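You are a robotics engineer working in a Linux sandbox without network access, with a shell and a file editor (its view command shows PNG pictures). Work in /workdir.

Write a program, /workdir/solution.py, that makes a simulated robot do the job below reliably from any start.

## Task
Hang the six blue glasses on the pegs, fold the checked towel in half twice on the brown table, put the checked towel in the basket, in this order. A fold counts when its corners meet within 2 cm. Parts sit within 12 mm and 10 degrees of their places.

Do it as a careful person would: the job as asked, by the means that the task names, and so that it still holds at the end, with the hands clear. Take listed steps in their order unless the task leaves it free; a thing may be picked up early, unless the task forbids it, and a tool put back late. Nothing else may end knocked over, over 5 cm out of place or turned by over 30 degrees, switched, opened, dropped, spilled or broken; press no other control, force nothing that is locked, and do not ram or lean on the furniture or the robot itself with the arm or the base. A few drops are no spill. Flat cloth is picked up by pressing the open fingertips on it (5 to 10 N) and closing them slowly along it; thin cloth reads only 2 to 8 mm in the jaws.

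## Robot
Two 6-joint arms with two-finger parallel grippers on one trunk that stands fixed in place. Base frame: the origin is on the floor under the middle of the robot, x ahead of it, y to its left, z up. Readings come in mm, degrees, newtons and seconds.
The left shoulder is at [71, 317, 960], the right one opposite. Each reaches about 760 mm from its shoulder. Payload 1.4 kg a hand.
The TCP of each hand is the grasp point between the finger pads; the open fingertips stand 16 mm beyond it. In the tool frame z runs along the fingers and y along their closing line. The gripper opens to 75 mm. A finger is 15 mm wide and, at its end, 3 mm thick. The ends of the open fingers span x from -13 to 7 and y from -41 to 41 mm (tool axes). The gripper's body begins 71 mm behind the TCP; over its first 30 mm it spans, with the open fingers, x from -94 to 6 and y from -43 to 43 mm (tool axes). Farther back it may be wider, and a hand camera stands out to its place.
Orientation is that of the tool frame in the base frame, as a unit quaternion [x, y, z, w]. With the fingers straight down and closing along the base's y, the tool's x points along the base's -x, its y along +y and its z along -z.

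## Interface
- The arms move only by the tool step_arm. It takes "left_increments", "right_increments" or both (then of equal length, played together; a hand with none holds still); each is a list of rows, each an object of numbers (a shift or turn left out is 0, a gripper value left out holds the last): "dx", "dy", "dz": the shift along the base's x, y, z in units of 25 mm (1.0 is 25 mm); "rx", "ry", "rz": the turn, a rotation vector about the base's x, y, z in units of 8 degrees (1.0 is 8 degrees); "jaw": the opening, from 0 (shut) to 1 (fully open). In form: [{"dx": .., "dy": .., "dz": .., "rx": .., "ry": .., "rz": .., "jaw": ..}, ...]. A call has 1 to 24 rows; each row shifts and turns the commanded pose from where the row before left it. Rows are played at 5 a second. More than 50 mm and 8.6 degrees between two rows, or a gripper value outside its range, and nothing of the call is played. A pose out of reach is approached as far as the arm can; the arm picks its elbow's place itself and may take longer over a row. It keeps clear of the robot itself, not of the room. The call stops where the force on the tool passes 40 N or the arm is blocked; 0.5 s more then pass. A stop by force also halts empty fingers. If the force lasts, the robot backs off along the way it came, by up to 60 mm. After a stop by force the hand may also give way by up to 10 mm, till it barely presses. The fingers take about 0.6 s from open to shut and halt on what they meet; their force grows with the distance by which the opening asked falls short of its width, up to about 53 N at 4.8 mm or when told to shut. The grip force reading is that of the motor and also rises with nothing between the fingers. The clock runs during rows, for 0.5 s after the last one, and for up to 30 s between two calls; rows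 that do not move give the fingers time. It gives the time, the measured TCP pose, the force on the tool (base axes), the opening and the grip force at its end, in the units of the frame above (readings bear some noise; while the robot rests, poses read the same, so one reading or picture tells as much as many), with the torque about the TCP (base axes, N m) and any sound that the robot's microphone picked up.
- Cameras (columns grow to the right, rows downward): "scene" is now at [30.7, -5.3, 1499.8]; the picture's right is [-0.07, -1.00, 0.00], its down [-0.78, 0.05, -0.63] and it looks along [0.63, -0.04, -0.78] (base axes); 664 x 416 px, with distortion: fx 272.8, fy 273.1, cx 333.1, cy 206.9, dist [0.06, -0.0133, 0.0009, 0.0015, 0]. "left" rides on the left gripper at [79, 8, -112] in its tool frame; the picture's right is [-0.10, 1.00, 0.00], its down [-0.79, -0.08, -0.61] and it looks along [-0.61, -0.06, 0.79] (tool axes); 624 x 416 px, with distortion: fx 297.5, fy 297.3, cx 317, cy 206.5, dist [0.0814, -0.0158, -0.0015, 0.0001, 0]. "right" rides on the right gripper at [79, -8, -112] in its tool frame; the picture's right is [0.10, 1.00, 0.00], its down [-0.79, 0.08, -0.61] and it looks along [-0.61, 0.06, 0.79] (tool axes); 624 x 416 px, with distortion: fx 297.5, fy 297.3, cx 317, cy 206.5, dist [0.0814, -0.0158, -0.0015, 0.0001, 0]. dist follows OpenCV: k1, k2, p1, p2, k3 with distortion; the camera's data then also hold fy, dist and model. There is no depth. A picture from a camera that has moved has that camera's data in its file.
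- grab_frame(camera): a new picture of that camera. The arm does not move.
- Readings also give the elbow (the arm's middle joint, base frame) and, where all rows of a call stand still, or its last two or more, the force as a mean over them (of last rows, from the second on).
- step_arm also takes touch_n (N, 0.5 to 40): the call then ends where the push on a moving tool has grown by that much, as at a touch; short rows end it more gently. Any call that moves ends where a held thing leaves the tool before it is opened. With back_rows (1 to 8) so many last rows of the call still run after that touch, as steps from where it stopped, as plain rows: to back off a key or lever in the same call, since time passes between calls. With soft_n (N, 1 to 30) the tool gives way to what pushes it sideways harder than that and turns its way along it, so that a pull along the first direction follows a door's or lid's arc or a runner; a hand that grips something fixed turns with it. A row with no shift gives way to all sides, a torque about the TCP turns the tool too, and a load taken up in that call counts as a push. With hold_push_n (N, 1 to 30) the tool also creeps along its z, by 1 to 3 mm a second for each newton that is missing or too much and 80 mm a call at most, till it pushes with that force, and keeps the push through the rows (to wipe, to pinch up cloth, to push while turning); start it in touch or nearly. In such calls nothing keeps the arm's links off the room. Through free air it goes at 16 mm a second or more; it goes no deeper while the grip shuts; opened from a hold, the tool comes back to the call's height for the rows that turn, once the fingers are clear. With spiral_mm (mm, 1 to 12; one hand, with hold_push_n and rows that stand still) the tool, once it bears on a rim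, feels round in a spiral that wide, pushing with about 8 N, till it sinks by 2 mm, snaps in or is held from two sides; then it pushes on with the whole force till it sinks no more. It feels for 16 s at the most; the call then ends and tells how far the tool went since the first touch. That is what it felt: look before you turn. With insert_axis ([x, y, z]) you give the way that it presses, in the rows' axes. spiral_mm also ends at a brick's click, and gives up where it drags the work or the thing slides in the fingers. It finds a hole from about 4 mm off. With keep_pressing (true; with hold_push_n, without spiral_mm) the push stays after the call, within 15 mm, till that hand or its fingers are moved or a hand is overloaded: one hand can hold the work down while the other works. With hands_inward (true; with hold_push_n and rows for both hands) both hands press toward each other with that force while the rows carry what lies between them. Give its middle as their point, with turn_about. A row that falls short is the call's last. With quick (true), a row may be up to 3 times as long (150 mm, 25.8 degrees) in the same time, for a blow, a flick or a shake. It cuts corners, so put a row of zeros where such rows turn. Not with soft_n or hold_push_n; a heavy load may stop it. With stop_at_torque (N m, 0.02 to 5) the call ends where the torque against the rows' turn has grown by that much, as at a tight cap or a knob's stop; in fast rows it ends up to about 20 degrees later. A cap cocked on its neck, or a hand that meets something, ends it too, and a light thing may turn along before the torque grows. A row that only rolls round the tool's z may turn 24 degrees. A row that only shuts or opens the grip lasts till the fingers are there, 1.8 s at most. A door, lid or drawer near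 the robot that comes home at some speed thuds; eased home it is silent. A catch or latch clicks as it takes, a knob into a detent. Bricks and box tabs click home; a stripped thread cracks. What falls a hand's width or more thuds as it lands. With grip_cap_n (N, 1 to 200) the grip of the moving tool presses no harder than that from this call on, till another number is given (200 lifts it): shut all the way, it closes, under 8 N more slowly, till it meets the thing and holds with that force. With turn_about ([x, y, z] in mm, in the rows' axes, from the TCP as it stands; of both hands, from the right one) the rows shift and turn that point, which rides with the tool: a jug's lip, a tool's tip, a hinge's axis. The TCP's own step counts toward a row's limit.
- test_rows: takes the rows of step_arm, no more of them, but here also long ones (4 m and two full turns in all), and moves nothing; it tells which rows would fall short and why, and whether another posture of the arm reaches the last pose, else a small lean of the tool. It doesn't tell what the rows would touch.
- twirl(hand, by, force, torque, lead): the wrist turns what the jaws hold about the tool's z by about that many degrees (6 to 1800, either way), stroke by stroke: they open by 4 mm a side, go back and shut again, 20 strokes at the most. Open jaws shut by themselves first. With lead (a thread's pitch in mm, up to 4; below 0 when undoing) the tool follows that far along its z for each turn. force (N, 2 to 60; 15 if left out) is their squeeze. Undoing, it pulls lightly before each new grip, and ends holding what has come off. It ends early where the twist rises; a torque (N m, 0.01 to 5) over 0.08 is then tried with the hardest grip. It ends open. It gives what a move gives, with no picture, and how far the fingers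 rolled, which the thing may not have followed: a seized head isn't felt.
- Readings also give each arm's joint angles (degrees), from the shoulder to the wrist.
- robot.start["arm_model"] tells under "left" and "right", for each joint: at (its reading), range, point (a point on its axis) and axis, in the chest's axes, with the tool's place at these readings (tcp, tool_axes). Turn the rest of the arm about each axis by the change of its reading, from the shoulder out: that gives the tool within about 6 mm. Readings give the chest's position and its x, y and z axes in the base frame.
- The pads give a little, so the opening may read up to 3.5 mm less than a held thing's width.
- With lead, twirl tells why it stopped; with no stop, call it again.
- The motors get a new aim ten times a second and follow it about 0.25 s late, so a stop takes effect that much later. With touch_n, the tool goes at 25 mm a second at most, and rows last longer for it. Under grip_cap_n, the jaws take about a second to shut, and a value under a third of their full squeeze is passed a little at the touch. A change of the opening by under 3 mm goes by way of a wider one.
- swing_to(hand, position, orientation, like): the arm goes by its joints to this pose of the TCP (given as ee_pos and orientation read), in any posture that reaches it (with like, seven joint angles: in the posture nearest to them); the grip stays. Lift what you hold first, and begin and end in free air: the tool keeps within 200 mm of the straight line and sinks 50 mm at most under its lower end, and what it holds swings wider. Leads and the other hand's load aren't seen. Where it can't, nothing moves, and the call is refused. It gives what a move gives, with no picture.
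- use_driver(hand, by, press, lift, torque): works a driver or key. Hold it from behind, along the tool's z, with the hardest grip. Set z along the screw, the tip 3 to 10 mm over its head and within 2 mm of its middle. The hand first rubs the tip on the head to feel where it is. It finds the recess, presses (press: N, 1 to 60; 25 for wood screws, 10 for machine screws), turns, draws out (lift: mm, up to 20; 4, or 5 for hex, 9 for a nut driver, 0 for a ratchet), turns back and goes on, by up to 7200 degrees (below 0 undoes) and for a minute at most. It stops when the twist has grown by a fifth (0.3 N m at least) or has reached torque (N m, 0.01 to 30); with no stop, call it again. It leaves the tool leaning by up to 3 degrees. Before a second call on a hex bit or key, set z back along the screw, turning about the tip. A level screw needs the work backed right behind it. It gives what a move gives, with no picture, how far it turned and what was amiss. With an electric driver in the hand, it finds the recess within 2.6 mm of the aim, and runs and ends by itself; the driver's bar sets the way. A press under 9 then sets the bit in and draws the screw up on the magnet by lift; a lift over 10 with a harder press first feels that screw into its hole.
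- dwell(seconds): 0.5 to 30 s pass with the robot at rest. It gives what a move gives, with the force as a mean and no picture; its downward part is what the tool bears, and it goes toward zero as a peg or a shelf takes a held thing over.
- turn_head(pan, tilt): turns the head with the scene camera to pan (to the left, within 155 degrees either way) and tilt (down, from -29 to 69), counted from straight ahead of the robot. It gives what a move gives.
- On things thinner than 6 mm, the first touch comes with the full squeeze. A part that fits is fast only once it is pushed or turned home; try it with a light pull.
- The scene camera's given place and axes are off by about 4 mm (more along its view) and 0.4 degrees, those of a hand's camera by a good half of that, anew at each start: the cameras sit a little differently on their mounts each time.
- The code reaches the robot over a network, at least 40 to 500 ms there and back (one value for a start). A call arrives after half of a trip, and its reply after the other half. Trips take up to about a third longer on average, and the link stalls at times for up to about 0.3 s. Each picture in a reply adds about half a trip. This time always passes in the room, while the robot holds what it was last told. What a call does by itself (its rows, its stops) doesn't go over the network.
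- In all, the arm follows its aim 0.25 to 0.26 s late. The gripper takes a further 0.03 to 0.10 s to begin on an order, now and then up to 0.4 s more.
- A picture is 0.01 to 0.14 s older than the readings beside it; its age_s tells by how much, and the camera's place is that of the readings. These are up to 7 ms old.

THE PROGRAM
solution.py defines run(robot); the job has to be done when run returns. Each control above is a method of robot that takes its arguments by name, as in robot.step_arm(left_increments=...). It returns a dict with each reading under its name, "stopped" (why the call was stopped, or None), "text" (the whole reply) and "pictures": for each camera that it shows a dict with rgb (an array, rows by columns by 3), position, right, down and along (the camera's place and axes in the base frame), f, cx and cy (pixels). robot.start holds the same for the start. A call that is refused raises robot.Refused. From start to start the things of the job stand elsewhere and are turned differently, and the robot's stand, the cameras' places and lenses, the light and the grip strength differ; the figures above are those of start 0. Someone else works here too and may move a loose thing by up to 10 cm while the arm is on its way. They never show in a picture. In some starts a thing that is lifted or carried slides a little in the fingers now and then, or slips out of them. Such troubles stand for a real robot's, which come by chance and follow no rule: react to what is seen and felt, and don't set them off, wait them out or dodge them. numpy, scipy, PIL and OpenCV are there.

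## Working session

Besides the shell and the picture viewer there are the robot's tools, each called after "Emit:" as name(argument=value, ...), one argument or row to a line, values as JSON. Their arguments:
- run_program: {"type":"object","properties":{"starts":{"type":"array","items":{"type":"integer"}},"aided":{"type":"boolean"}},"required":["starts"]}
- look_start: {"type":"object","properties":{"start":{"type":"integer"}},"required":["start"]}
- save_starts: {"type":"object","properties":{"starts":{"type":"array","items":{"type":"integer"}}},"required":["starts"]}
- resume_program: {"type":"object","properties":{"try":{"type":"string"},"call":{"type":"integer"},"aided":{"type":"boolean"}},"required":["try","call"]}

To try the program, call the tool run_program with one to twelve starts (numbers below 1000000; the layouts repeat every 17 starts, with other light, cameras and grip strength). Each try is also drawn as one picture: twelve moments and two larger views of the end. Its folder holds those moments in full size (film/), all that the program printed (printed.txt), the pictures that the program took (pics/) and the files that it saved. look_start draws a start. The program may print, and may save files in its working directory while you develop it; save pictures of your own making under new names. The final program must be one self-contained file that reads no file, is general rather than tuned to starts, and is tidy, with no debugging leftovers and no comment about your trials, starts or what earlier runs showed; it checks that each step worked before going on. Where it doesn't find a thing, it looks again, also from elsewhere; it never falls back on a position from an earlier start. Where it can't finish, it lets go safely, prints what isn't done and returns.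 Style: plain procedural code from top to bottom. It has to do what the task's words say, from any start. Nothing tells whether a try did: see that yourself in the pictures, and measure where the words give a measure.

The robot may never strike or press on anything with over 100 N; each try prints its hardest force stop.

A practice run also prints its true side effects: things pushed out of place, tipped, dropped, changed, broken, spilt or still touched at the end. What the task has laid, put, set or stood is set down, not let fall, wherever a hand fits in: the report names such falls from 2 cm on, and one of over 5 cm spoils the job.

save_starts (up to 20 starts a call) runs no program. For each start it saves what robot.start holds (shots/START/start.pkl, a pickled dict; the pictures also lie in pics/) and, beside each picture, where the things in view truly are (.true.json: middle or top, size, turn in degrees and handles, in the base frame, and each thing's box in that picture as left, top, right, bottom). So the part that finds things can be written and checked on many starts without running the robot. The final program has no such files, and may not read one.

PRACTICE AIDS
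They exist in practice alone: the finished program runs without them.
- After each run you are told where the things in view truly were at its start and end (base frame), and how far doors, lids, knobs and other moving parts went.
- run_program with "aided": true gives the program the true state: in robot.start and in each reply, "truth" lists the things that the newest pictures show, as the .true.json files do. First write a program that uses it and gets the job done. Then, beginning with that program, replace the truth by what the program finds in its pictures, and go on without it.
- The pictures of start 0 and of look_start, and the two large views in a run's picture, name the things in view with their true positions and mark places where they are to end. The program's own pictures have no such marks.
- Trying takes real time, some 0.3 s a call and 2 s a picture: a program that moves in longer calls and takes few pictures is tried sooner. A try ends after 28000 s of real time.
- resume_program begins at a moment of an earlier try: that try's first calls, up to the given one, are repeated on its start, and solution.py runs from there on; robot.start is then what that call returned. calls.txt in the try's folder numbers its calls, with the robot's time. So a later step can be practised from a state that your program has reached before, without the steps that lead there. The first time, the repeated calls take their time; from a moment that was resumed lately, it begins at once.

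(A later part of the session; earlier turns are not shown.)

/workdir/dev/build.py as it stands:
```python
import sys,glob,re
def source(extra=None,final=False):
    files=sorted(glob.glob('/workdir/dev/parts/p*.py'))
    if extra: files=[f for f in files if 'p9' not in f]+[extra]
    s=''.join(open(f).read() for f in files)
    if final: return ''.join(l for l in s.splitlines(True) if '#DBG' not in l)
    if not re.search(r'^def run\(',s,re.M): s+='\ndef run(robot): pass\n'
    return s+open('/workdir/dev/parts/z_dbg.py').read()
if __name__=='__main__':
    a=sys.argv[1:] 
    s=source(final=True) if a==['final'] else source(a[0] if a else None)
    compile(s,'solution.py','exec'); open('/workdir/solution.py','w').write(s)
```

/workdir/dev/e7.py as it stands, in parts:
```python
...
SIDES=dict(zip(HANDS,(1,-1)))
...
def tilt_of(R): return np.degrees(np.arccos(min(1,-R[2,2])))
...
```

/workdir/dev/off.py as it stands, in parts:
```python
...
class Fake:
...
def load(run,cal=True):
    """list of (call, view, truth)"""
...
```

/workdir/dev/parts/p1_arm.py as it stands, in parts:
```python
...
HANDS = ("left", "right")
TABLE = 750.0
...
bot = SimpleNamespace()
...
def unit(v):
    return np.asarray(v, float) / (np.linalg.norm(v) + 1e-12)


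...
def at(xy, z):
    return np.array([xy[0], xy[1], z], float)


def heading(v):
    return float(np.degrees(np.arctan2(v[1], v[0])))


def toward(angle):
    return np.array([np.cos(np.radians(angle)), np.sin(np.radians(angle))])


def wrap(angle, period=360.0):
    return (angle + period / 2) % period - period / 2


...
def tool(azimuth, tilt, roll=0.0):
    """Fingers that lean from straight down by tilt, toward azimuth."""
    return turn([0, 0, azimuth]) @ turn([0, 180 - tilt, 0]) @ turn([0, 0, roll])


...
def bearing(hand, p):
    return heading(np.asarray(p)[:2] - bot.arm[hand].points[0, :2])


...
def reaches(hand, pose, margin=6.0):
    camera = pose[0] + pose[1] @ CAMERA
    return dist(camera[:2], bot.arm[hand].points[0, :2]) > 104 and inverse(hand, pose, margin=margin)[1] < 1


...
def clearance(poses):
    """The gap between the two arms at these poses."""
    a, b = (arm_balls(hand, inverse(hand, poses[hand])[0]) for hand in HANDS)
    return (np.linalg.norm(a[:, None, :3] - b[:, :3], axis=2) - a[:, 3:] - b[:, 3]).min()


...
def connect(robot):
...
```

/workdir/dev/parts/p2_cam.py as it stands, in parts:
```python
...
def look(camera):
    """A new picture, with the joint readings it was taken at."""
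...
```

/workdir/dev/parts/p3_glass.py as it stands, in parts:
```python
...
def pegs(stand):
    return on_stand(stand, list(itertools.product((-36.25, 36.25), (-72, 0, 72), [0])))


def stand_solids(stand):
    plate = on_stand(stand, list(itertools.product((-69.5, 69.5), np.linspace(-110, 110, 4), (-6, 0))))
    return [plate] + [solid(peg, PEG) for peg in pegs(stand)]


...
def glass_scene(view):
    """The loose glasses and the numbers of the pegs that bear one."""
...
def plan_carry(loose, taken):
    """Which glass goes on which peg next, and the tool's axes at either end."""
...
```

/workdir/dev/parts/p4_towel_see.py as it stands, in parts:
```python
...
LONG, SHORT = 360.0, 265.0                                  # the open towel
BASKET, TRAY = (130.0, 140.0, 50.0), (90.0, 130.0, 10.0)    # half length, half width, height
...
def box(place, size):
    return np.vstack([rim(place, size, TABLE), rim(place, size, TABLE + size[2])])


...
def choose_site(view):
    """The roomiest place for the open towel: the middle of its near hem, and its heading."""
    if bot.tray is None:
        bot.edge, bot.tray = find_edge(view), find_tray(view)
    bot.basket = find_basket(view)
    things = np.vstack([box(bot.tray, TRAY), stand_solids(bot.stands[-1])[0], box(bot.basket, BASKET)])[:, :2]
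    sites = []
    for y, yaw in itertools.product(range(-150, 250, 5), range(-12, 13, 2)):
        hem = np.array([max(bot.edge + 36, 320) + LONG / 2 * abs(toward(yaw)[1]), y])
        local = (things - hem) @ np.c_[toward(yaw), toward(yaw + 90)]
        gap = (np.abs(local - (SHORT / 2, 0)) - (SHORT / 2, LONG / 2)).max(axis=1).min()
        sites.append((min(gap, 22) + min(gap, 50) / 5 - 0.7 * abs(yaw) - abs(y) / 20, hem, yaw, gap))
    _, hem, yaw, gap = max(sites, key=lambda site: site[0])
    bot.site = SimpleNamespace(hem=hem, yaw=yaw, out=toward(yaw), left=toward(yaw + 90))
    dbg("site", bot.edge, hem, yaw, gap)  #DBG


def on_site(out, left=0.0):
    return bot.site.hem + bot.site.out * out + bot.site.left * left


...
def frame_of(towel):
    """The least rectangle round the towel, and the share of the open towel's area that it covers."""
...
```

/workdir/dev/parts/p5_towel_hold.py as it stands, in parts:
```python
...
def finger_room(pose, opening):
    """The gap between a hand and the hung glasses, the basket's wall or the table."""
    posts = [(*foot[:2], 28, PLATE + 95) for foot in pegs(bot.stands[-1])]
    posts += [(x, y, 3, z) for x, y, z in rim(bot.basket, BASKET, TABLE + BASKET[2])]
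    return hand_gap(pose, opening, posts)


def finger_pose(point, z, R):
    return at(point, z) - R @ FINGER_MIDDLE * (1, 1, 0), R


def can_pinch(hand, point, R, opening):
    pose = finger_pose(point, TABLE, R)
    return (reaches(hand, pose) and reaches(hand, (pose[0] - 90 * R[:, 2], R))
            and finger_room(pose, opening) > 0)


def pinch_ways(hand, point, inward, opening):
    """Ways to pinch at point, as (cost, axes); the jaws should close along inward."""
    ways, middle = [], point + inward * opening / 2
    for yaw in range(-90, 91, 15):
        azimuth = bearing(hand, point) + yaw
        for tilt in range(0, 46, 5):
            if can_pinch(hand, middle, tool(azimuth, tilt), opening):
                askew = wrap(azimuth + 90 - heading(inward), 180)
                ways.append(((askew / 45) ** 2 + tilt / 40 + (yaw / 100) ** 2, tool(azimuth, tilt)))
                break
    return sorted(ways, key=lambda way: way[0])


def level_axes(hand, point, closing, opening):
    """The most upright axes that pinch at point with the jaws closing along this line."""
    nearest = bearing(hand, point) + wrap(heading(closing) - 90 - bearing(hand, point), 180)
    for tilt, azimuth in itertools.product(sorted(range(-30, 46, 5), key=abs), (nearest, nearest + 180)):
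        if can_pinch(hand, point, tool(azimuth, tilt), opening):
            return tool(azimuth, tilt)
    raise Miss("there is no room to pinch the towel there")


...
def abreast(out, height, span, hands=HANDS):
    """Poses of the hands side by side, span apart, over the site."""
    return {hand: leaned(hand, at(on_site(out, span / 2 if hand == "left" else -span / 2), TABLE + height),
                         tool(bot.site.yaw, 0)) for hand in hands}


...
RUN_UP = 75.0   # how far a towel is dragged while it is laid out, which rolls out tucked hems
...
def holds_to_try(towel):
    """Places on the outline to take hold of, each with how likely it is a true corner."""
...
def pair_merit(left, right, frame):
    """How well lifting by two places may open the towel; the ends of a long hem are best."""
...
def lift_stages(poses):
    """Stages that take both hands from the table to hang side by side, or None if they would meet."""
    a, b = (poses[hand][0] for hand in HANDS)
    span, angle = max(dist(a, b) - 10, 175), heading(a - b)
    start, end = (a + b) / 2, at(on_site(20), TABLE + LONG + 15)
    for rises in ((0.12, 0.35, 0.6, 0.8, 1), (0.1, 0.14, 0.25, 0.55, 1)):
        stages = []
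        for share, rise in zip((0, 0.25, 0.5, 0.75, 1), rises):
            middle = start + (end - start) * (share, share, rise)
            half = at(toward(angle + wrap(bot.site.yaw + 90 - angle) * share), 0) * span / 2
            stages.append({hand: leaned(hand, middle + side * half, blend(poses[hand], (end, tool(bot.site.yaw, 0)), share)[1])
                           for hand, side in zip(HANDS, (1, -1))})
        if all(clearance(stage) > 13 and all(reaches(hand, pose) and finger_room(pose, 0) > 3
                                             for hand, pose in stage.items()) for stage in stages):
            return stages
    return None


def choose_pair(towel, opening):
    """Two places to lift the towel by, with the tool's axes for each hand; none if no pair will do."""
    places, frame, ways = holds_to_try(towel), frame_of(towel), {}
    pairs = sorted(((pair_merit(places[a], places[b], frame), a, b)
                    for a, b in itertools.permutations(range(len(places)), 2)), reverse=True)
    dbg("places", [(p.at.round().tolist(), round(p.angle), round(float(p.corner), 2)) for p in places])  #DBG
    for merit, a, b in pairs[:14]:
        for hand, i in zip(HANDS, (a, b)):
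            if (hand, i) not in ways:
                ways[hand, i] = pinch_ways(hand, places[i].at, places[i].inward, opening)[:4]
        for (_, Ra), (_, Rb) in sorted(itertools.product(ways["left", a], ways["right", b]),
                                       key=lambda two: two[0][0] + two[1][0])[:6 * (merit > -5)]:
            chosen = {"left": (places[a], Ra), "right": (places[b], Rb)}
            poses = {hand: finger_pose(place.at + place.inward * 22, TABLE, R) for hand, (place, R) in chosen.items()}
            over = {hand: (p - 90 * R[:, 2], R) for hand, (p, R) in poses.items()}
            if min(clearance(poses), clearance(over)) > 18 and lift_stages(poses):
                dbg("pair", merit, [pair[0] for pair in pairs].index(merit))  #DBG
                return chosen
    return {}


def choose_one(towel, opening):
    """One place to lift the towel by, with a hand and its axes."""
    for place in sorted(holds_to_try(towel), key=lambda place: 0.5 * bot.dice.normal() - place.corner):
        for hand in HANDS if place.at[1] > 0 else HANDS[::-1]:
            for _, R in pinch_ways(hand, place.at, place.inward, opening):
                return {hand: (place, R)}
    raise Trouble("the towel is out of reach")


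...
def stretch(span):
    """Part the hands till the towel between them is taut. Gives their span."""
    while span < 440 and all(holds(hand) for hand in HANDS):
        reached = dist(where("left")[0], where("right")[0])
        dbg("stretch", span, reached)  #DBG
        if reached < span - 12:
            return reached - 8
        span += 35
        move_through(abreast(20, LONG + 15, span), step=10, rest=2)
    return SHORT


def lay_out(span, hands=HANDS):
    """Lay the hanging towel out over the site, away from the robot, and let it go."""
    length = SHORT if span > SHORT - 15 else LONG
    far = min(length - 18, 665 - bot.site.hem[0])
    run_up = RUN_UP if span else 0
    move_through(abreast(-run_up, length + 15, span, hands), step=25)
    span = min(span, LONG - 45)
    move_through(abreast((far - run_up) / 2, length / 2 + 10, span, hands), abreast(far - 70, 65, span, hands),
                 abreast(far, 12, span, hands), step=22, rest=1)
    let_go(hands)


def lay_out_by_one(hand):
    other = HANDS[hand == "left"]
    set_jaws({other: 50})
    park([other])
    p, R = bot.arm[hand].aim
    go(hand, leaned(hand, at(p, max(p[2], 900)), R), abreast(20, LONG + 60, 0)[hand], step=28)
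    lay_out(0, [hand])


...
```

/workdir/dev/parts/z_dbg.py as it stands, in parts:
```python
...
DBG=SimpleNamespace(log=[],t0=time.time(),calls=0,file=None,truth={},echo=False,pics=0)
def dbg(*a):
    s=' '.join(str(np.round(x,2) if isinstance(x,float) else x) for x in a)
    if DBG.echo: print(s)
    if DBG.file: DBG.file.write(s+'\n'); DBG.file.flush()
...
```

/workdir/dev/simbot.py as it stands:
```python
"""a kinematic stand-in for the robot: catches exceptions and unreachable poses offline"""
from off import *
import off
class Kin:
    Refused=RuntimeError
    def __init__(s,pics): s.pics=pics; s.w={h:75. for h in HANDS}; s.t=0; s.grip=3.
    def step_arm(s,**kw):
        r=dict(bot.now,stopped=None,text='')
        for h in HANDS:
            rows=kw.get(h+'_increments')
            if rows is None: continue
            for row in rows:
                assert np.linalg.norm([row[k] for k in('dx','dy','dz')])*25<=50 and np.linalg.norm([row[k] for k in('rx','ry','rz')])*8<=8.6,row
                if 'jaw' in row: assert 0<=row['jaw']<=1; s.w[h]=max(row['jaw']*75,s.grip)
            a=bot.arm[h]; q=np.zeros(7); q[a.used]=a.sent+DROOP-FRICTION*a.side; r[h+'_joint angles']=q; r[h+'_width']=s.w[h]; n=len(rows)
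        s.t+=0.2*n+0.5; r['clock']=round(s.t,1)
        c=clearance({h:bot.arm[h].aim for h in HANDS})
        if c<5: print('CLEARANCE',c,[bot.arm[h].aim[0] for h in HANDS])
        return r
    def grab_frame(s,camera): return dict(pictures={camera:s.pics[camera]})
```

```bash
cd /workdir/dev; cat > t_x.py <<'E'
exec(open('t_e7.py').read().split('for s in map')[0])
for s in (21,25,26,27,20,22):
    V=load(f'009_start{s}'); c=pickle.load(open(f'/workdir/runs/009_start{s}/mark_glasses.pkl','rb'))
    sc=[v for v in V if v['name']=='scene' and v['call']<=c[0]]; v=sc[-1]
    bot.stands=[]; loose,_=glass_scene(sc[1]); bot.tray_seen=np.mean(loose,0)[:2]; bot.stands=c[1]['stands']; bot.tray=None; print('==',s); choose_site(v)
    for h in HANDS:
        p=on_site(9,SIDES[h]*152); R=tool(bot.site.yaw,0); print('  corner',h,p,reaches(h,finger_pose(p,TABLE,R)),reaches(h,finger_pose(p,TABLE+90,R)),round(finger_room(finger_pose(p,TABLE,R),45)))
    for farx in (650,680):
      far=farx-bot.site.hem[0]
      for sd in (1,-1):
        F=SimpleNamespace(at=on_site(far,sd*132),inward=unit(-bot.site.out-sd*bot.site.left)); N=SimpleNamespace(at=on_site(max(far-360,-20),sd*132),inward=unit(bot.site.out-sd*bot.site.left))
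        for l,r,name in ((F,N,'Lfar'),(N,F,'Rfar')):
            wl,wr=pinch_ways('left',l.at,l.inward,42),pinch_ways('right',r.at,r.inward,42); ok=[]; cl=-99
            for (ca,Ra),(cb,Rb) in itertools.product(wl[:4],wr[:4]):
                poses={'left':finger_pose(l.at+l.inward*22,TABLE,Ra),'right':finger_pose(r.at+r.inward*22,TABLE,Rb)}
                k=min(clearance(poses),clearance({hand: (p - 90 * R[:, 2], R) for hand, (p, R) in poses.items()})); cl=max(cl,k)
                if k>18 and lift_stages(poses): ok.append(round(ca+cb,1))
            print(f'  {farx} side{sd} {name} ways {len(wl)} {len(wr)} clear {cl:.0f} ok {len(ok)}',end=' |')
        print()
E
python3 t_x.py
```

```text
== 21
site 260.0 [326.3 -50. ] -2 25.0
  corner left [340.6 101.6] True True 18
  corner right [ 330.  -202.2] True True 5
  650 side1 Lfar ways 6 13 clear -15 ok 0 |  650 side1 Rfar ways 13 3 clear 72 ok 7 |
  650 side-1 Lfar ways 0 13 clear -99 ok 0 |  650 side-1 Rfar ways 11 8 clear -1 ok 0 |
  680 side1 Lfar ways 5 13 clear -6 ok 0 |  680 side1 Rfar ways 13 0 clear -99 ok 0 |
  680 side-1 Lfar ways 0 13 clear -99 ok 0 |  680 side-1 Rfar ways 10 6 clear -11 ok 0 |
== 25
site 212.0 [320. 130.] 0 48.1
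  corner left [329. 282.] True True 18
  corner right [329. -22.] True True 18
  650 side1 Lfar ways 9 8 clear -7 ok 0 |  650 side1 Rfar ways 13 0 clear -99 ok 0 |
  650 side-1 Lfar ways 5 13 clear 45 ok 3 |  650 side-1 Rfar ways 13 4 clear 27 ok 3 |
  680 side1 Lfar ways 8 7 clear 1 ok 0 |  680 side1 Rfar ways 13 0 clear -99 ok 0 |
  680 side-1 Lfar ways 3 13 clear 43 ok 2 |  680 side-1 Rfar ways 13 2 clear 4 ok 0 |
== 26
site 191.0 [332.6  65. ] -4 6.1
  corner left [352.1 216. ] True True 18
  corner right [330.9 -87.3] True True -12
  650 side1 Lfar ways 9 9 clear -12 ok 0 |  650 side1 Rfar ways 13 0 clear -99 ok 0 |
  650 side-1 Lfar ways 3 13 clear 47 ok 3 |  650 side-1 Rfar ways 13 7 clear 16 ok 0 |
  680 side1 Lfar ways 7 9 clear -14 ok 0 |  680 side1 Rfar ways 13 0 clear -99 ok 0 |
  680 side-1 Lfar ways 0 13 clear -99 ok 0 |  680 side-1 Rfar ways 13 4 clear 27 ok 2 |
== 27
site 311.0 [365.8  15. ] 6 11.4
  corner left [358.9 167.1] True True 18
  corner right [ 390.7 -135.2] True True 18
  650 side1 Lfar ways 8 11 clear 2 ok 0 |  650 side1 Rfar ways 13 0 clear -99 ok 0 |
  650 side-1 Lfar ways 0 13 clear -99 ok 0 |  650 side-1 Rfar ways 13 6 clear -22 ok 0 |
  680 side1 Lfar ways 6 11 clear 1 ok 0 |  680 side1 Rfar ways 13 0 clear -99 ok 0 |
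  680 side-1 Lfar ways 0 13 clear -99 ok 0 |  680 side-1 Rfar ways 13 3 clear -46 ok 0 |
== 20
site 314.0 [350.  95.] 0 23.3
  corner left [359. 247.] True True 18
  corner right [359. -57.] True True 18
  650 side1 Lfar ways 8 9 clear 3 ok 0 |  650 side1 Rfar ways 13 0 clear -99 ok 0 |
  650 side-1 Lfar ways 5 13 clear 62 ok 4 |  650 side-1 Rfar ways 13 5 clear 18 ok 0 |
  680 side1 Lfar ways 7 9 clear -5 ok 0 |  680 side1 Rfar ways 13 0 clear -99 ok 0 |
  680 side-1 Lfar ways 1 13 clear 25 ok 1 |  680 side-1 Rfar ways 13 2 clear -31 ok 0 |
== 22
site 317.0 [353.  80.] 0 48.2
  corner left [362. 232.] True True 18
  corner right [362. -72.] True True 18
  650 side1 Lfar ways 9 9 clear -1 ok 0 |  650 side1 Rfar ways 13 0 clear -99 ok 0 |
  650 side-1 Lfar ways 4 13 clear 46 ok 4 |  650 side-1 Rfar ways 13 5 clear 15 ok 0 |
  680 side1 Lfar ways 7 9 clear -17 ok 0 |  680 side1 Rfar ways 13 0 clear -99 ok 0 |
  680 side-1 Lfar ways 0 13 clear -99 ok 0 |  680 side-1 Rfar ways 13 3 clear -36 ok 0 |
```

```bash
cd /workdir/dev; python3 - <<'E'
p='parts/p5_towel_hold.py'; s=open(p).read()
a=s.index('def pinch_ways'); b=s.index('def level_axes')
s=s[:a]+'''def pinch_ways(hand, point, inward, opening):
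    """Ways to pinch at point, as (cost, axes); the jaws should close along inward."""
    ways, middle = [], point + inward * opening / 2
    for yaw, tilts in itertools.product(range(-90, 91, 15), (range(0, 31, 5), (40, 45, 50))):
        azimuth = bearing(hand, point) + yaw
        for tilt in tilts:
            if can_pinch(hand, middle, tool(azimuth, tilt), opening):
                askew = wrap(azimuth + 90 - heading(inward), 180)
                ways.append(((askew / 50) ** 2 + tilt / 50 + (yaw / 100) ** 2, tool(azimuth, tilt)))
                break
    return sorted(ways, key=lambda way: way[0])


'''+s[b:]
a=s.index('def choose_pair'); b=s.index('def choose_one')
s=s[:a]+'''def pair_axes(places, ways):
    """The cheapest axes for both hands with which the arms keep clear of each other, or None."""
    pairs = sorted(itertools.product(*ways), key=lambda two: two[0][0] + two[1][0])
    clear = 0
    for (_, Ra), (_, Rb) in pairs[:120]:
        poses = {hand: finger_pose(place.at + place.inward * 22, TABLE, R)
                 for hand, place, R in zip(HANDS, places, (Ra, Rb))}
        if clearance(poses) > 20 and clearance({hand: (p - 90 * R[:, 2], R) for hand, (p, R) in poses.items()}) > 20:
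            if lift_stages(poses):
                return Ra, Rb
            clear += 1
            if clear == 6:
                break
    return None


def choose_pair(towel, opening):
    """Two places to lift the towel by, with the tool's axes for each hand; none if no pair will do."""
    places, frame, ways = holds_to_try(towel), frame_of(towel), {}
    pairs = sorted(((pair_merit(places[a], places[b], frame), a, b)
                    for a, b in itertools.permutations(range(len(places)), 2)), reverse=True)
    dbg("places", [(p.at.round().tolist(), round(p.angle), round(float(p.corner), 2)) for p in places])  #DBG
    for merit, a, b in pairs[:14]:
        for hand, i in zip(HANDS, (a, b)):
            if (hand, i) not in ways:
                ways[hand, i] = pinch_ways(hand, places[i].at, places[i].inward, opening)[:14]
        axes = merit > -5 and pair_axes((places[a], places[b]), (ways["left", a], ways["right", b]))
        if axes:
            dbg("pair", merit, [pair[0] for pair in pairs].index(merit))  #DBG
            return {"left": (places[a], axes[0]), "right": (places[b], axes[1])}
    return {}


'''+s[b:]
s=s.replace("far = min(length - 18, 665 - bot.site.hem[0])","far = min(length - 18, 650 - bot.site.hem[0])")
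s=s.replace("(0.1, 0.14, 0.25, 0.55, 1)","(0.07, 0.1, 0.2, 0.5, 1)")
open(p,'w').write(s)
p='parts/p4_towel_see.py'; s=open(p).read()
s=s.replace("stand_solids(bot.stands[-1])[0], box(bot.basket, BASKET)])[:, :2]","stand_solids(bot.stands[-1])[0],\n                        box(bot.basket, np.add(BASKET, 12))])[:, :2]")
s=s.replace("sites.append((min(gap, 22) + min(gap, 50) / 5 - 0.7 * abs(yaw)","sites.append((min(gap, 18) + min(gap, 50) / 5 - 0.5 * abs(yaw)")
open(p,'w').write(s)
s=open('t_x.py').read()
a=s.index("ok=[]"); b=s.index("        print()")
s=s[:a]+"t0=time.time(); ax=pair_axes((l,r),(wl[:14],wr[:14]))\n            print(f'  {farx} side{sd} {name}',ax and [(round(heading(R[:,1])-90),round(tilt_of(R))) for R in ax],'%.1fs'%(time.time()-t0),end=' |')\n"+s[b:]
s=s.replace("(650,680)","(640,665)")
open('t_x.py','w').write(s)
E
python3 t_x.py
```

```text
== 21
site 260.0 [326.3 -45. ] -2 18.0
  corner left [340.6 106.6] True True 18
  corner right [ 330.  -197.2] True True 10
  640 side1 Lfar [(-36, 30), (42, 40)] 0.1s |  640 side1 Rfar [(20, 40), (3, 50)] 0.1s |
  640 side-1 Lfar None 0.0s |  640 side-1 Rfar [(-48, 10), (56, 40)] 0.1s |
  665 side1 Lfar [(-35, 40), (42, 40)] 0.1s |  665 side1 Rfar [(20, 40), (17, 50)] 0.1s |
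  665 side-1 Lfar None 0.0s |  665 side-1 Rfar [(-48, 40), (26, 25)] 0.1s |
== 25
site 212.0 [320. 140.] 0 43.8
  corner left [329. 292.] True True 18
  corner right [329. -12.] True True 18
  640 side1 Lfar [(-33, 40), (52, 30)] 0.1s |  640 side1 Rfar None 0.0s |
  640 side-1 Lfar [(18, 45), (-263, 40)] 0.1s |  640 side-1 Rfar [(-51, 0), (73, 50)] 0.1s |
  665 side1 Lfar [(-33, 40), (52, 30)] 0.1s |  665 side1 Rfar None 0.0s |
  665 side-1 Lfar [(4, 45), (-264, 40)] 0.2s |  665 side-1 Rfar [(-50, 0), (57, 50)] 0.1s |
== 26
site 191.0 [326.3  70. ] -2 -0.4
  corner left [340.6 221.6] True True 18
  corner right [330.  -82.2] True True -9
  640 side1 Lfar [(-41, 25), (48, 40)] 0.1s |  640 side1 Rfar None 0.0s |
  640 side-1 Lfar [(-3, 45), (-255, 40)] 0.2s |  640 side-1 Rfar [(-56, 40), (37, 30)] 0.1s |
  665 side1 Lfar [(-40, 30), (48, 40)] 0.1s |  665 side1 Rfar None 0.0s |
  665 side-1 Lfar [(-17, 50), (-240, 40)] 0.1s |  665 side-1 Rfar [(-41, 0), (66, 45)] 0.1s |
== 27
site 311.0 [372.1  15. ] 8 4.0
  corner left [359.8 166.8] True True 18
  corner right [ 402.1 -134.3] True True 18
  640 side1 Lfar [(-27, 20), (58, 40)] 0.1s |  640 side1 Rfar None 0.0s |
  640 side-1 Lfar [(-47, 50), (-30, 0)] 0.1s |  640 side-1 Rfar [(-38, 40), (35, 40)] 0.1s |
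  665 side1 Lfar [(-26, 25), (58, 40)] 0.4s |  665 side1 Rfar None 0.0s |
  665 side-1 Lfar [(-31, 50), (-30, 0)] 0.1s |  665 side-1 Rfar [(-38, 40), (20, 40)] 0.1s |
== 20
site 314.0 [356.3  95. ] 2 19.8
  corner left [360.  247.2] True True 18
  corner right [370.6 -56.6] True True 18
  640 side1 Lfar [(-36, 20), (48, 40)] 0.1s |  640 side1 Rfar None 0.0s |
  640 side-1 Lfar [(-74, 50), (-32, 0)] 0.2s |  640 side-1 Rfar [(-50, 40), (40, 40)] 0.1s |
  665 side1 Lfar [(-36, 40), (48, 25)] 0.1s |  665 side1 Rfar None 0.0s |
  665 side-1 Lfar [(2, 50), (-257, 40)] 0.1s |  665 side-1 Rfar [(-50, 40), (39, 40)] 0.1s |
== 22
site 317.0 [353.  85.] 0 41.0
  corner left [362. 237.] True True 18
  corner right [362. -67.] True True 18
  640 side1 Lfar [(-53, 40), (47, 20)] 0.1s |  640 side1 Rfar None 0.0s |
  640 side-1 Lfar [(-1, 45), (-257, 40)] 0.1s |  640 side-1 Rfar [(-52, 40), (24, 30)] 0.2s |
  665 side1 Lfar [(-38, 30), (47, 40)] 0.1s |  665 side1 Rfar None 0.0s |
  665 side-1 Lfar [(0, 50), (-257, 40)] 0.1s |  665 side-1 Rfar [(-52, 40), (23, 40)] 0.1s |
```

```bash
cd /workdir/dev; python3 - <<'E'
p='parts/p4_towel_see.py'; s=open(p).read()
a=s.index("    sites = []\n"); b=s.index('    dbg("site"')
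s=s[:a]+'''    sites, near = [], max(bot.edge + 36, 320)
    for x, y, yaw in itertools.product(np.arange(near, max(near + 1, 410), 21), range(-150, 250, 5), range(-12, 13, 2)):
        hem = np.array([x + LONG / 2 * abs(toward(yaw)[1]), y])
        local = (things - hem) @ np.c_[toward(yaw), toward(yaw + 90)]
        gap = (np.abs(local - (SHORT / 2, 0)) - (SHORT / 2, LONG / 2)).max(axis=1).min()
        sites.append((min(gap, 18) + min(gap, 50) / 5 - 0.5 * abs(yaw) - abs(y) / 20 - x / 12, hem, yaw, gap))
    _, hem, yaw, gap = max(sites, key=lambda site: site[0])
    bot.site = SimpleNamespace(hem=hem, yaw=yaw, out=toward(yaw), left=toward(yaw + 90), spare=hem[0] - near)
'''+s[b:]
open(p,'w').write(s)
p='parts/p5_towel_hold.py'; s=open(p).read()
s=s.replace("run_up = RUN_UP if span else 0","run_up = bot.site.spare + (RUN_UP if span else 0)")
s=s.replace("at(on_site(20), TABLE + LONG + 15)","at(on_site(20 - bot.site.spare), TABLE + LONG + 15)").replace("abreast(20, LONG + 15, span)","abreast(20 - bot.site.spare, LONG + 15, span)").replace("abreast(20, LONG + 60, 0)","abreast(20 - bot.site.spare, LONG + 60, 0)")
open(p,'w').write(s)
E
python3 t_e7.py 21 25 26 27 20 2>&1 | cut -c1-170 | awk '/^SHORT/{n++; if(n>1)next} !/^SHORT/{n=0} {print}' | grep -v "VARIANT\|cpu"; cat > t_y.py <<'E'
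from off import *
dbg0=dbg
def dbg(*a): pass
for s in (1,8,9,11,12,14,0,13):
    st=pickle.load(open(f'/workdir/shots/{s}/start.pkl','rb')); connect(Fake(st)); bot.robot.pic=st['pictures']['scene']; bot.stands=[]
    import off; off.DBG.echo=False
    loose,taken=glass_scene(look('scene')); bot.stand=bot.stands[-1]; t=time.time(); out=[]
    while loose:
        g,peg,a,b=plan_carry(loose,taken); loose=[f for f in loose if f is not g]; taken.append(peg)
        out.append((g[:2].astype(int).tolist(),round(np.degrees(np.arccos(-a[2,2]))),round(wrap(heading(a[:,1])-90-bearing('left',g))),round(wrap(heading(b[:,1])-90-bearing('left',pegs(bot.stand)[peg])))))
    print(s,out,round(time.time()-t,1))
E
python3 t_y.py; python3 build.py e7.py
```

```text
== 21
site 260.0 [326.3 -45. ] -2 18.0
pair 1.2 0
pair 6.6 0
== 25
site 212.0 [320. 140.] 0 43.8
pair 1.3 0
pair 6.7 0
== 26
site 191.0 [410.3  90. ] -2 27.1
pair 1.4 0
pair 3.2 8
SHORT right [445.2 -77.3 898.6] 5.3 [ 16.2  11.3 137.2 -15.9  70.2 111.3]
== 27
site 311.0 [372.1  15. ] 8 4.0
pair 1.1 0
pair 6.7 0
== 20
site 314.0 [356.3  95. ] 2 19.8
pair 1.1 0
pair 6.7 0
SHORT right [383.5 -70.1 897.1] 5.0 [ 21.8  -0.  147.3 -12.9  74.7 112.5]
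1 [([303, 523], 30, 20, 10), ([305, 438], 30, 32, 45), ([305, 351], 25, 0, 45), ([392, 524], 15, 20, 0), ([392, 437], 15, 32, 20), ([393, 350], 15, 0, 32)] 1.5
8 [([316, 592], 40, 10, 10), ([309, 506], 35, 10, 32), ([302, 418], 30, 0, 45), ([405, 584], 25, 10, 0), ([397, 496], 15, 10, 20), ([389, 409], 15, 0, 32)] 1.3
9 [([256, 465], 15, 10, 10), ([252, 380], 15, 20, 32), ([246, 292], 10, -32, 45), ([345, 461], 10, 10, 10), ([340, 374], 15, 32, 32), ([335, 286], 15, 0, 45)] 0.9
11 [([314, 581], 40, 10, 10), ([311, 497], 35, 10, 32), ([305, 408], 30, 0, 45), ([404, 575], 25, 10, 0), ([397, 487], 15, 20, 20), ([392, 402], 15, 0, 32)] 1.4
12 [([311, 449], 25, 32, 20), ([313, 363], 25, -45, 45), ([313, 274], 30, 0, 60), ([401, 451], 10, 20, 10), ([402, 364], 15, 32, 32), ([402, 275], 15, 0, 45)] 1.1
14 [([322, 437], 25, 32, 10), ([320, 351], 30, -32, 45), ([316, 263], 35, 0, 60), ([412, 434], 10, 20, 10), ([410, 347], 15, -45, 45), ([406, 259], 15, 0, 45)] 1.2
0 [([422, 544], 55, -60, 0), ([396, 376], 50, 0, 10), ([410, 462], 45, 0, 10), ([493, 445], 40, 32, 10), ([480, 360], 35, 0, 10), ([510, 529], 30, 0, 20)] 1.7
13 [([413, 399], 55, -32, -32), ([414, 313], 50, -20, 20), ([414, 224], 55, 0, 32), ([501, 398], 35, -32, -20), ([500, 223], 35, 32, 45), ([500, 310], 35, 0, 32)] 1.6
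```

Emit:
run_program(
  starts=[51,52,54,55,56,59,60,61,62,63,66,67],
  aided=true,
)

```text
start 51: the program ran to its end; ended at 643 s after 307 calls; force stops 1, the hardest at 40 N; side effects: none; picture: runs/010_start51/film.png
truly, at the start (base frame, mm): 
truly, at the end (base frame, mm): blue glass middle [612.0, 534.0, 805.0], turned -155.0 degrees; blue glass middle [609.0, 385.0, 805.0], turned -89.0 degrees; blue glass middle [610.0, 457.0, 805.0], turned -81.0 degrees; blue glass middle [683.0, 531.0, 805.0], turned -54.0 degrees; blue glass middle [686.0, 385.0, 805.0], turned -107.0 degrees; blue glass middle [685.0, 460.0, 805.0], turned -132.0 degrees; checked towel middle [563.0, 52.0, 761.0], its own corners [[458.0, 52.0, 764.0], [658.0, 85.0, 774.0], [563.0, 114.0, 779.0], [519.0, 115.0, 751.0]], 26% lying open; brown table top [695.0, -144.0, 750.0], turned -90.0 degrees; towel basket top [519.0, -303.0, 754.0], turned -73.0 degrees; draining tray middle [450.0, 458.0, 755.0], turned -99.0 degrees; basket middle [519.0, -303.0, 775.0], turned -73.0 degrees
glasses done
the towel does not lie open

start 52: the program ran to its end; ended at 558 s after 288 calls; force stops 0; side effects: none; picture: runs/010_start52/film.png
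truly, at the start (base frame, mm): 
truly, at the end (base frame, mm): blue glass middle [513.0, 537.0, 805.0], turned -106.0 degrees; blue glass middle [517.0, 463.0, 805.0], turned -105.0 degrees; blue glass middle [516.0, 384.0, 805.0], turned -56.0 degrees; blue glass middle [589.0, 529.0, 805.0], turned -106.0 degrees; blue glass middle [591.0, 458.0, 805.0], turned -87.0 degrees; blue glass middle [591.0, 385.0, 805.0], turned -42.0 degrees; checked towel middle [617.0, 96.0, 759.0], its own corners [[656.0, -5.0, 760.0], [473.0, 97.0, 751.0], [680.0, 67.0, 769.0], [553.0, 94.0, 754.0]], 33% lying open; brown table top [596.0, -143.0, 750.0], turned -90.0 degrees; towel basket top [458.0, -267.0, 754.0], turned -101.0 degrees; draining tray middle [358.0, 436.0, 755.0], turned -89.0 degrees; basket middle [458.0, -267.0, 775.0], turned -101.0 degrees; glass stand middle [550.0, 460.0, 787.0], turned -90.0 degrees; tumbler middle [560.0, -525.0, 796.0], turned -90.0 degrees; tumbler middle [572.0, -618.0, 796.0], turned -90.0 degrees
truly, parts that move: room door turns from 0 (shut) to 85 (open) degrees: 0 at the start, 0 to 0 on the way, 0 at the end
glasses done
the towel does not lie open

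start 54: the program ran to its end; ended at 524 s after 293 calls; force stops 0; side effects: none; picture: runs/010_start54/film.png
truly, at the start (base frame, mm): blue glass middle [490.0, 521.0, 801.0], turned -86.0 degrees; blue glass middle [496.0, 434.0, 801.0], turned -86.0 degrees; blue glass middle [502.0, 346.0, 801.0], turned -86.0 degrees; blue glass middle [400.0, 515.0, 801.0], turned -86.0 degrees; blue glass middle [406.0, 427.0, 801.0], turned -86.0 degrees; blue glass middle [412.0, 340.0, 801.0], turned -86.0 degrees; checked towel middle [521.0, 118.0, 774.0], its own corners [[510.0, 139.0, 751.0], [525.0, 23.0, 763.0], [530.0, 114.0, 813.0], [509.0, 256.0, 751.0]], 21% lying open; brown table top [695.0, -144.0, 750.0], turned -90.0 degrees; towel basket top [538.0, -289.0, 754.0], turned -66.0 degrees; draining tray middle [451.0, 430.0, 755.0], turned -86.0 degrees
truly, at the end (base frame, mm): blue glass middle [617.0, 462.0, 805.0], turned -21.0 degrees; blue glass middle [615.0, 386.0, 805.0], turned -53.0 degrees; blue glass middle [689.0, 460.0, 805.0], turned -52.0 degrees; blue glass middle [689.0, 385.0, 805.0], turned -65.0 degrees; checked towel middle [588.0, 138.0, 759.0], its own corners [[473.0, 210.0, 752.0], [631.0, -54.0, 751.0], [497.0, 59.0, 751.0], [599.0, 256.0, 773.0]], 37% lying open; brown table top [695.0, -144.0, 750.0], turned -90.0 degrees; glass stand middle [650.0, 460.0, 787.0], turned -90.0 degrees; draining tray middle [451.0, 430.0, 755.0], turned -86.0 degrees; basket middle [538.0, -289.0, 775.0], turned -66.0 degrees; microfibre cloth middle [779.0, -370.0, 770.0], its own corners [[709.0, -365.0, 803.0], [776.0, -374.0, 753.0], [824.0, -411.0, 753.0], [779.0, -374.0, 792.0]], 29% lying open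; large soup plate middle [934.0, -226.0, 777.0], turned 40.0 degrees; large soup plate middle [940.0, 110.0, 769.0], turned 160.0 degrees; large soup plate middle [933.0, -227.0, 769.0], turned -80.0 degrees; flowered plate middle [931.0, 536.0, 813.0], turned -78.0 degrees; lettered plate middle [932.0, 537.0, 821.0], turned -90.0 degrees; ribbed plate middle [930.0, 537.0, 806.0], turned -115.0 degrees
glasses done
the towel does not lie open

start 55: the program ran to its end; ended at 486 s after 294 calls; force stops 3, the hardest at 40 N; side effects: none; picture: runs/010_start55/film.png
truly, at the start (base frame, mm): blue glass middle [458.0, 373.0, 801.0], turned -97.0 degrees; blue glass middle [447.0, 286.0, 801.0], turned -97.0 degrees; blue glass middle [437.0, 199.0, 801.0], turned -97.0 degrees; blue glass middle [368.0, 384.0, 801.0], turned -97.0 degrees; blue glass middle [358.0, 297.0, 801.0], turned -97.0 degrees; blue glass middle [347.0, 210.0, 801.0], turned -97.0 degrees; checked towel middle [471.0, -32.0, 774.0], its own corners [[460.0, -11.0, 751.0], [474.0, -127.0, 763.0], [480.0, -36.0, 813.0], [459.0, 106.0, 751.0]], 21% lying open; towel basket top [440.0, -409.0, 754.0], turned -89.0 degrees; draining tray middle [403.0, 292.0, 755.0], turned -97.0 degrees; basket middle [440.0, -409.0, 775.0], turned -89.0 degrees
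truly, at the end (base frame, mm): blue glass middle [565.0, 384.0, 805.0], turned -112.0 degrees; blue glass middle [563.0, 313.0, 805.0], turned -18.0 degrees; blue glass middle [569.0, 237.0, 805.0], turned -43.0 degrees; blue glass middle [638.0, 381.0, 805.0], turned -168.0 degrees; blue glass middle [641.0, 310.0, 805.0], turned -21.0 degrees; blue glass middle [641.0, 236.0, 805.0], turned -54.0 degrees; checked towel middle [519.0, -66.0, 754.0], its own corners [[561.0, 106.0, 753.0], [567.0, -219.0, 752.0], [419.0, -258.0, 751.0], [419.0, 108.0, 768.0]], 70% lying open; brown table top [645.0, -294.0, 750.0], turned -90.0 degrees; towel basket top [436.0, -432.0, 754.0], turned -89.0 degrees; basket middle [436.0, -432.0, 775.0], turned -89.0 degrees; draining tray middle [403.0, 292.0, 755.0], turned -97.0 degrees; glass stand middle [600.0, 310.0, 787.0], turned -90.0 degrees
glasses done
the towel does not lie open

start 56: the program ran to its end; ended at 542 s after 285 calls; force stops 0; side effects: none; picture: runs/010_start56/film.png
truly, at the start (base frame, mm): blue glass middle [493.0, 536.0, 801.0], turned -87.0 degrees; blue glass middle [497.0, 449.0, 801.0], turned -87.0 degrees; blue glass middle [502.0, 361.0, 801.0], turned -87.0 degrees; blue glass middle [403.0, 532.0, 801.0], turned -87.0 degrees; blue glass middle [408.0, 444.0, 801.0], turned -87.0 degrees; blue glass middle [412.0, 356.0, 801.0], turned -87.0 degrees; checked towel middle [521.0, 118.0, 774.0], its own corners [[510.0, 139.0, 751.0], [525.0, 23.0, 763.0], [530.0, 114.0, 813.0], [509.0, 256.0, 751.0]], 21% lying open; brown table top [695.0, -144.0, 750.0], turned -90.0 degrees; towel basket top [541.0, -297.0, 754.0], turned -89.0 degrees; draining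 tray middle [452.0, 446.0, 755.0], turned -87.0 degrees
truly, at the end (base frame, mm): blue glass middle [614.0, 531.0, 805.0], turned -160.0 degrees; blue glass middle [614.0, 383.0, 805.0], turned -77.0 degrees; blue glass middle [687.0, 384.0, 805.0], turned -85.0 degrees; blue glass middle [685.0, 456.0, 805.0], turned -96.0 degrees; checked towel middle [537.0, 87.0, 755.0], its own corners [[601.0, -80.0, 759.0], [615.0, 254.0, 776.0], [445.0, 122.0, 751.0], [447.0, -41.0, 751.0]], 64% lying open; brown table top [695.0, -144.0, 750.0], turned -90.0 degrees; towel basket top [541.0, -297.0, 754.0], turned -89.0 degrees; glass stand middle [650.0, 460.0, 787.0], turned -90.0 degrees; basket middle [541.0, -297.0, 775.0], turned -89.0 degrees; draining tray middle [452.0, 446.0, 755.0], turned -87.0 degrees; microfibre cloth middle [777.0, -371.0, 768.0], its own corners [[684.0, -349.0, 781.0], [776.0, -374.0, 753.0], [826.0, -413.0, 753.0], [779.0, -374.0, 792.0]], 31% lying open; large soup plate middle [934.0, -226.0, 777.0], turned 40.0 degrees; large soup plate middle [940.0, 110.0, 769.0], turned 160.0 degrees; large soup plate middle [933.0, -227.0, 769.0], turned -80.0 degrees; flowered plate middle [931.0, 536.0, 813.0], turned -78.0 degrees; lettered plate middle [932.0, 537.0, 821.0], turned -90.0 degrees
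glasses done
the towel does not lie open

start 59: the program ran to its end; ended at 458 s after 274 calls; force stops 2, the hardest at 40 N; side effects: none; picture: runs/010_start59/film.png
truly, at the start (base frame, mm): 
truly, at the end (base frame, mm): blue glass middle [515.0, 583.0, 805.0], turned -115.0 degrees; blue glass middle [515.0, 507.0, 805.0], turned -90.0 degrees; blue glass middle [590.0, 435.0, 805.0], turned -71.0 degrees; blue glass middle [589.0, 506.0, 805.0], turned -101.0 degrees; blue glass middle [584.0, 580.0, 805.0], turned -94.0 degrees; checked towel middle [552.0, 133.0, 764.0], its own corners [[469.0, 106.0, 759.0], [540.0, 133.0, 761.0], [707.0, 101.0, 757.0], [436.0, 189.0, 751.0]], 22% lying open; brown table top [596.0, -93.0, 750.0], turned -90.0 degrees; towel basket top [389.0, -245.0, 754.0], turned -90.0 degrees; large soup plate middle [840.0, 160.0, 769.0], turned 160.0 degrees; basket middle [389.0, -245.0, 775.0], turned -90.0 degrees; large soup plate middle [834.0, -176.0, 777.0], turned 40.0 degrees; large soup plate middle [834.0, -176.0, 769.0], turned -80.0 degrees; tumbler middle [560.0, -475.0, 796.0], turned -90.0 degrees; glass stand middle [550.0, 510.0, 787.0], turned -90.0 degrees; tumbler middle [572.0, -568.0, 796.0], turned -90.0 degrees; room door middle [1068.0, 197.0, 1002.0], turned to 0.0 degrees (shut 0.0, open 85.0)
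truly, parts that move: room door turns from 0 (shut) to 85 (open) degrees: 0 at the start, 0 to 0 on the way, 0 at the end
glasses done
the towel does not lie open

start 60: the program ran to its end; ended at 527 s after 291 calls; force stops 1, the hardest at 55 N; side effects: none; picture: runs/010_start60/film.png
truly, at the start (base frame, mm): 
truly, at the end (base frame, mm): blue glass middle [465.0, 335.0, 805.0], turned -42.0 degrees; blue glass middle [541.0, 407.0, 805.0], turned -91.0 degrees; blue glass middle [541.0, 335.0, 805.0], turned -70.0 degrees; checked towel middle [599.0, 70.0, 754.0], its own corners [[465.0, 238.0, 752.0], [538.0, -115.0, 753.0], [635.0, -87.0, 752.0], [642.0, 252.0, 759.0]], 69% lying open; brown table top [546.0, -193.0, 750.0], turned -90.0 degrees; towel basket top [380.0, -275.0, 754.0], turned -95.0 degrees; large soup plate middle [785.0, 51.0, 769.0], turned 146.0 degrees; glass stand middle [500.0, 410.0, 787.0], turned -90.0 degrees; large soup plate middle [784.0, -276.0, 777.0], turned 40.0 degrees; large soup plate middle [784.0, -276.0, 769.0], turned -80.0 degrees; flowered plate middle [781.0, 487.0, 813.0], turned -78.0 degrees; lettered plate middle [782.0, 488.0, 821.0], turned -90.0 degrees; ribbed plate middle [780.0, 488.0, 806.0], turned -115.0 degrees; ribbed plate middle [779.0, 488.0, 800.0], turned -50.0 degrees; plastic plate middle [780.0, 489.0, 794.0], turned -90.0 degrees; glazed plate middle [781.0, 489.0, 784.0], turned -15.0 degrees
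truly, parts that move: room door turns from 0 (shut) to 85 (open) degrees: 0 at the start, 0 to 0 on the way, 0 at the end
glasses done
the towel does not lie open

start 61: the program ran to its end; ended at 435 s after 265 calls; force stops 3, the hardest at 40 N; side effects: none; picture: runs/010_start61/film.png
truly, at the start (base frame, mm): blue glass middle [491.0, 435.0, 801.0], turned -86.0 degrees; blue glass middle [497.0, 347.0, 801.0], turned -86.0 degrees; blue glass middle [503.0, 260.0, 801.0], turned -86.0 degrees; blue glass middle [401.0, 429.0, 801.0], turned -86.0 degrees; blue glass middle [407.0, 341.0, 801.0], turned -86.0 degrees; blue glass middle [413.0, 254.0, 801.0], turned -86.0 degrees; checked towel middle [521.0, 18.0, 774.0], its own corners [[510.0, 39.0, 751.0], [524.0, -77.0, 763.0], [530.0, 14.0, 813.0], [509.0, 156.0, 751.0]], 21% lying open; brown table top [695.0, -244.0, 750.0], turned -90.0 degrees; towel basket top [529.0, -326.0, 754.0], turned -68.0 degrees; draining tray middle [452.0, 344.0, 755.0], turned -86.0 degrees
truly, at the end (base frame, mm): blue glass middle [615.0, 435.0, 805.0], turned -78.0 degrees; blue glass middle [616.0, 364.0, 805.0], turned -36.0 degrees; blue glass middle [618.0, 290.0, 805.0], turned -49.0 degrees; blue glass middle [690.0, 435.0, 805.0], turned -83.0 degrees; blue glass middle [690.0, 358.0, 805.0], turned -51.0 degrees; blue glass middle [690.0, 286.0, 805.0], turned -60.0 degrees; checked towel middle [547.0, 58.0, 765.0], its own corners [[640.0, 24.0, 751.0], [452.0, 36.0, 751.0], [379.0, -12.0, 761.0], [555.0, -4.0, 751.0]], 26% lying open; brown table top [695.0, -244.0, 750.0], turned -90.0 degrees; towel basket top [529.0, -326.0, 754.0], turned -68.0 degrees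; draining tray middle [452.0, 344.0, 755.0], turned -86.0 degrees; basket middle [529.0, -326.0, 775.0], turned -68.0 degrees
glasses done
the towel does not lie open

start 62: the program ran to its end; ended at 560 s after 268 calls; force stops 0; side effects: none; picture: runs/010_start62/film.png
truly, at the start (base frame, mm): 
truly, at the end (base frame, mm): blue glass middle [515.0, 580.0, 805.0], turned -112.0 degrees; blue glass middle [515.0, 507.0, 805.0], turned -98.0 degrees; blue glass middle [514.0, 433.0, 805.0], turned -62.0 degrees; blue glass middle [587.0, 580.0, 805.0], turned -113.0 degrees; blue glass middle [587.0, 505.0, 805.0], turned -97.0 degrees; blue glass middle [588.0, 433.0, 805.0], turned -55.0 degrees; checked towel middle [562.0, 131.0, 756.0], its own corners [[411.0, 282.0, 757.0], [520.0, -64.0, 762.0], [542.0, -1.0, 752.0], [629.0, 319.0, 757.0]], 67% lying open; brown table top [595.0, -94.0, 750.0], turned -90.0 degrees; towel basket top [424.0, -211.0, 754.0], turned -105.0 degrees; draining tray middle [359.0, 489.0, 755.0], turned -94.0 degrees; basket middle [424.0, -211.0, 775.0], turned -105.0 degrees; tumbler middle [560.0, -475.0, 796.0], turned -90.0 degrees; glass stand middle [550.0, 510.0, 787.0], turned -90.0 degrees; tumbler middle [572.0, -568.0, 796.0], turned -90.0 degrees
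glasses done
the towel does not lie open

start 63: the program ran to its end; ended at 589 s after 299 calls; force stops 2, the hardest at 40 N; side effects: none; picture: runs/010_start63/film.png
truly, at the start (base frame, mm): 
truly, at the end (base frame, mm): blue glass middle [510.0, 300.0, 805.0], turned -47.0 degrees; blue glass middle [590.0, 434.0, 805.0], turned -120.0 degrees; blue glass middle [587.0, 292.0, 805.0], turned -37.0 degrees; checked towel middle [550.0, 56.0, 758.0], its own corners [[569.0, -140.0, 773.0], [538.0, 192.0, 751.0], [460.0, 240.0, 751.0], [488.0, 25.0, 751.0]], 34% lying open; brown table top [595.0, -244.0, 750.0], turned -90.0 degrees; glass stand middle [549.0, 367.0, 787.0], turned -92.0 degrees; basket middle [412.0, -360.0, 775.0], turned -92.0 degrees; draining tray middle [359.0, 355.0, 755.0], turned -90.0 degrees; large soup plate middle [840.0, 10.0, 769.0], turned 160.0 degrees; large soup plate middle [834.0, -326.0, 777.0], turned 40.0 degrees; large soup plate middle [833.0, -327.0, 769.0], turned -80.0 degrees; microfibre cloth middle [677.0, -471.0, 767.0], its own corners [[568.0, -438.0, 756.0], [676.0, -474.0, 753.0], [726.0, -513.0, 753.0], [679.0, -475.0, 791.0]], 31% lying open; flowered plate middle [831.0, 436.0, 813.0], turned -78.0 degrees; lettered plate middle [832.0, 437.0, 821.0], turned -90.0 degrees; ribbed plate middle [830.0, 437.0, 806.0], turned -115.0 degrees; ribbed plate middle [829.0, 438.0, 800.0], turned -50.0 degrees
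glasses done
the towel does not lie open

start 66: the program ran to its end; ended at 487 s after 289 calls; force stops 0; side effects: none; picture: runs/010_start66/film.png
truly, at the start (base frame, mm): 
truly, at the end (base frame, mm): blue glass middle [611.0, 483.0, 805.0], turned -76.0 degrees; blue glass middle [614.0, 408.0, 805.0], turned -35.0 degrees; blue glass middle [612.0, 332.0, 805.0], turned -50.0 degrees; blue glass middle [686.0, 479.0, 805.0], turned -84.0 degrees; blue glass middle [687.0, 405.0, 805.0], turned -52.0 degrees; blue glass middle [686.0, 335.0, 805.0], turned -62.0 degrees; checked towel middle [471.0, 83.0, 760.0], its own corners [[667.0, 74.0, 770.0], [415.0, 73.0, 751.0], [342.0, 73.0, 751.0], [504.0, 99.0, 751.0]], 31% lying open; brown table top [695.0, -194.0, 750.0], turned -90.0 degrees; towel basket top [549.0, -275.0, 754.0], turned -99.0 degrees; draining tray middle [460.0, 395.0, 755.0], turned -85.0 degrees; basket middle [549.0, -275.0, 775.0], turned -99.0 degrees
glasses done
the towel does not lie open

start 67: the program ran to its end; ended at 528 s after 290 calls; force stops 0; side effects: none; picture: runs/010_start67/film.png
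truly, at the start (base frame, mm): 
truly, at the end (base frame, mm): blue glass middle [563.0, 434.0, 805.0], turned -116.0 degrees; blue glass middle [566.0, 360.0, 805.0], turned -26.0 degrees; blue glass middle [568.0, 285.0, 805.0], turned -37.0 degrees; blue glass middle [640.0, 356.0, 805.0], turned -37.0 degrees; blue glass middle [639.0, 284.0, 805.0], turned -49.0 degrees; checked towel middle [534.0, 14.0, 754.0], its own corners [[494.0, 157.0, 754.0], [604.0, -171.0, 762.0], [397.0, -145.0, 758.0], [472.0, 175.0, 751.0]], 67% lying open; brown table top [646.0, -243.0, 750.0], turned -90.0 degrees; glass stand middle [600.0, 360.0, 787.0], turned -90.0 degrees; basket middle [492.0, -384.0, 775.0], turned -115.0 degrees; draining tray middle [408.0, 327.0, 755.0], turned -89.0 degrees; microfibre cloth middle [727.0, -471.0, 768.0], its own corners [[622.0, -443.0, 768.0], [726.0, -473.0, 753.0], [776.0, -513.0, 753.0], [729.0, -474.0, 792.0]], 31% lying open; large soup plate middle [884.0, -326.0, 777.0], turned 40.0 degrees; large soup plate middle [890.0, 10.0, 769.0], turned 160.0 degrees; large soup plate middle [884.0, -326.0, 769.0], turned -80.0 degrees; flowered plate middle [881.0, 437.0, 813.0], turned -78.0 degrees; lettered plate middle [882.0, 438.0, 821.0], turned -90.0 degrees
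glasses done
the towel does not lie open
```

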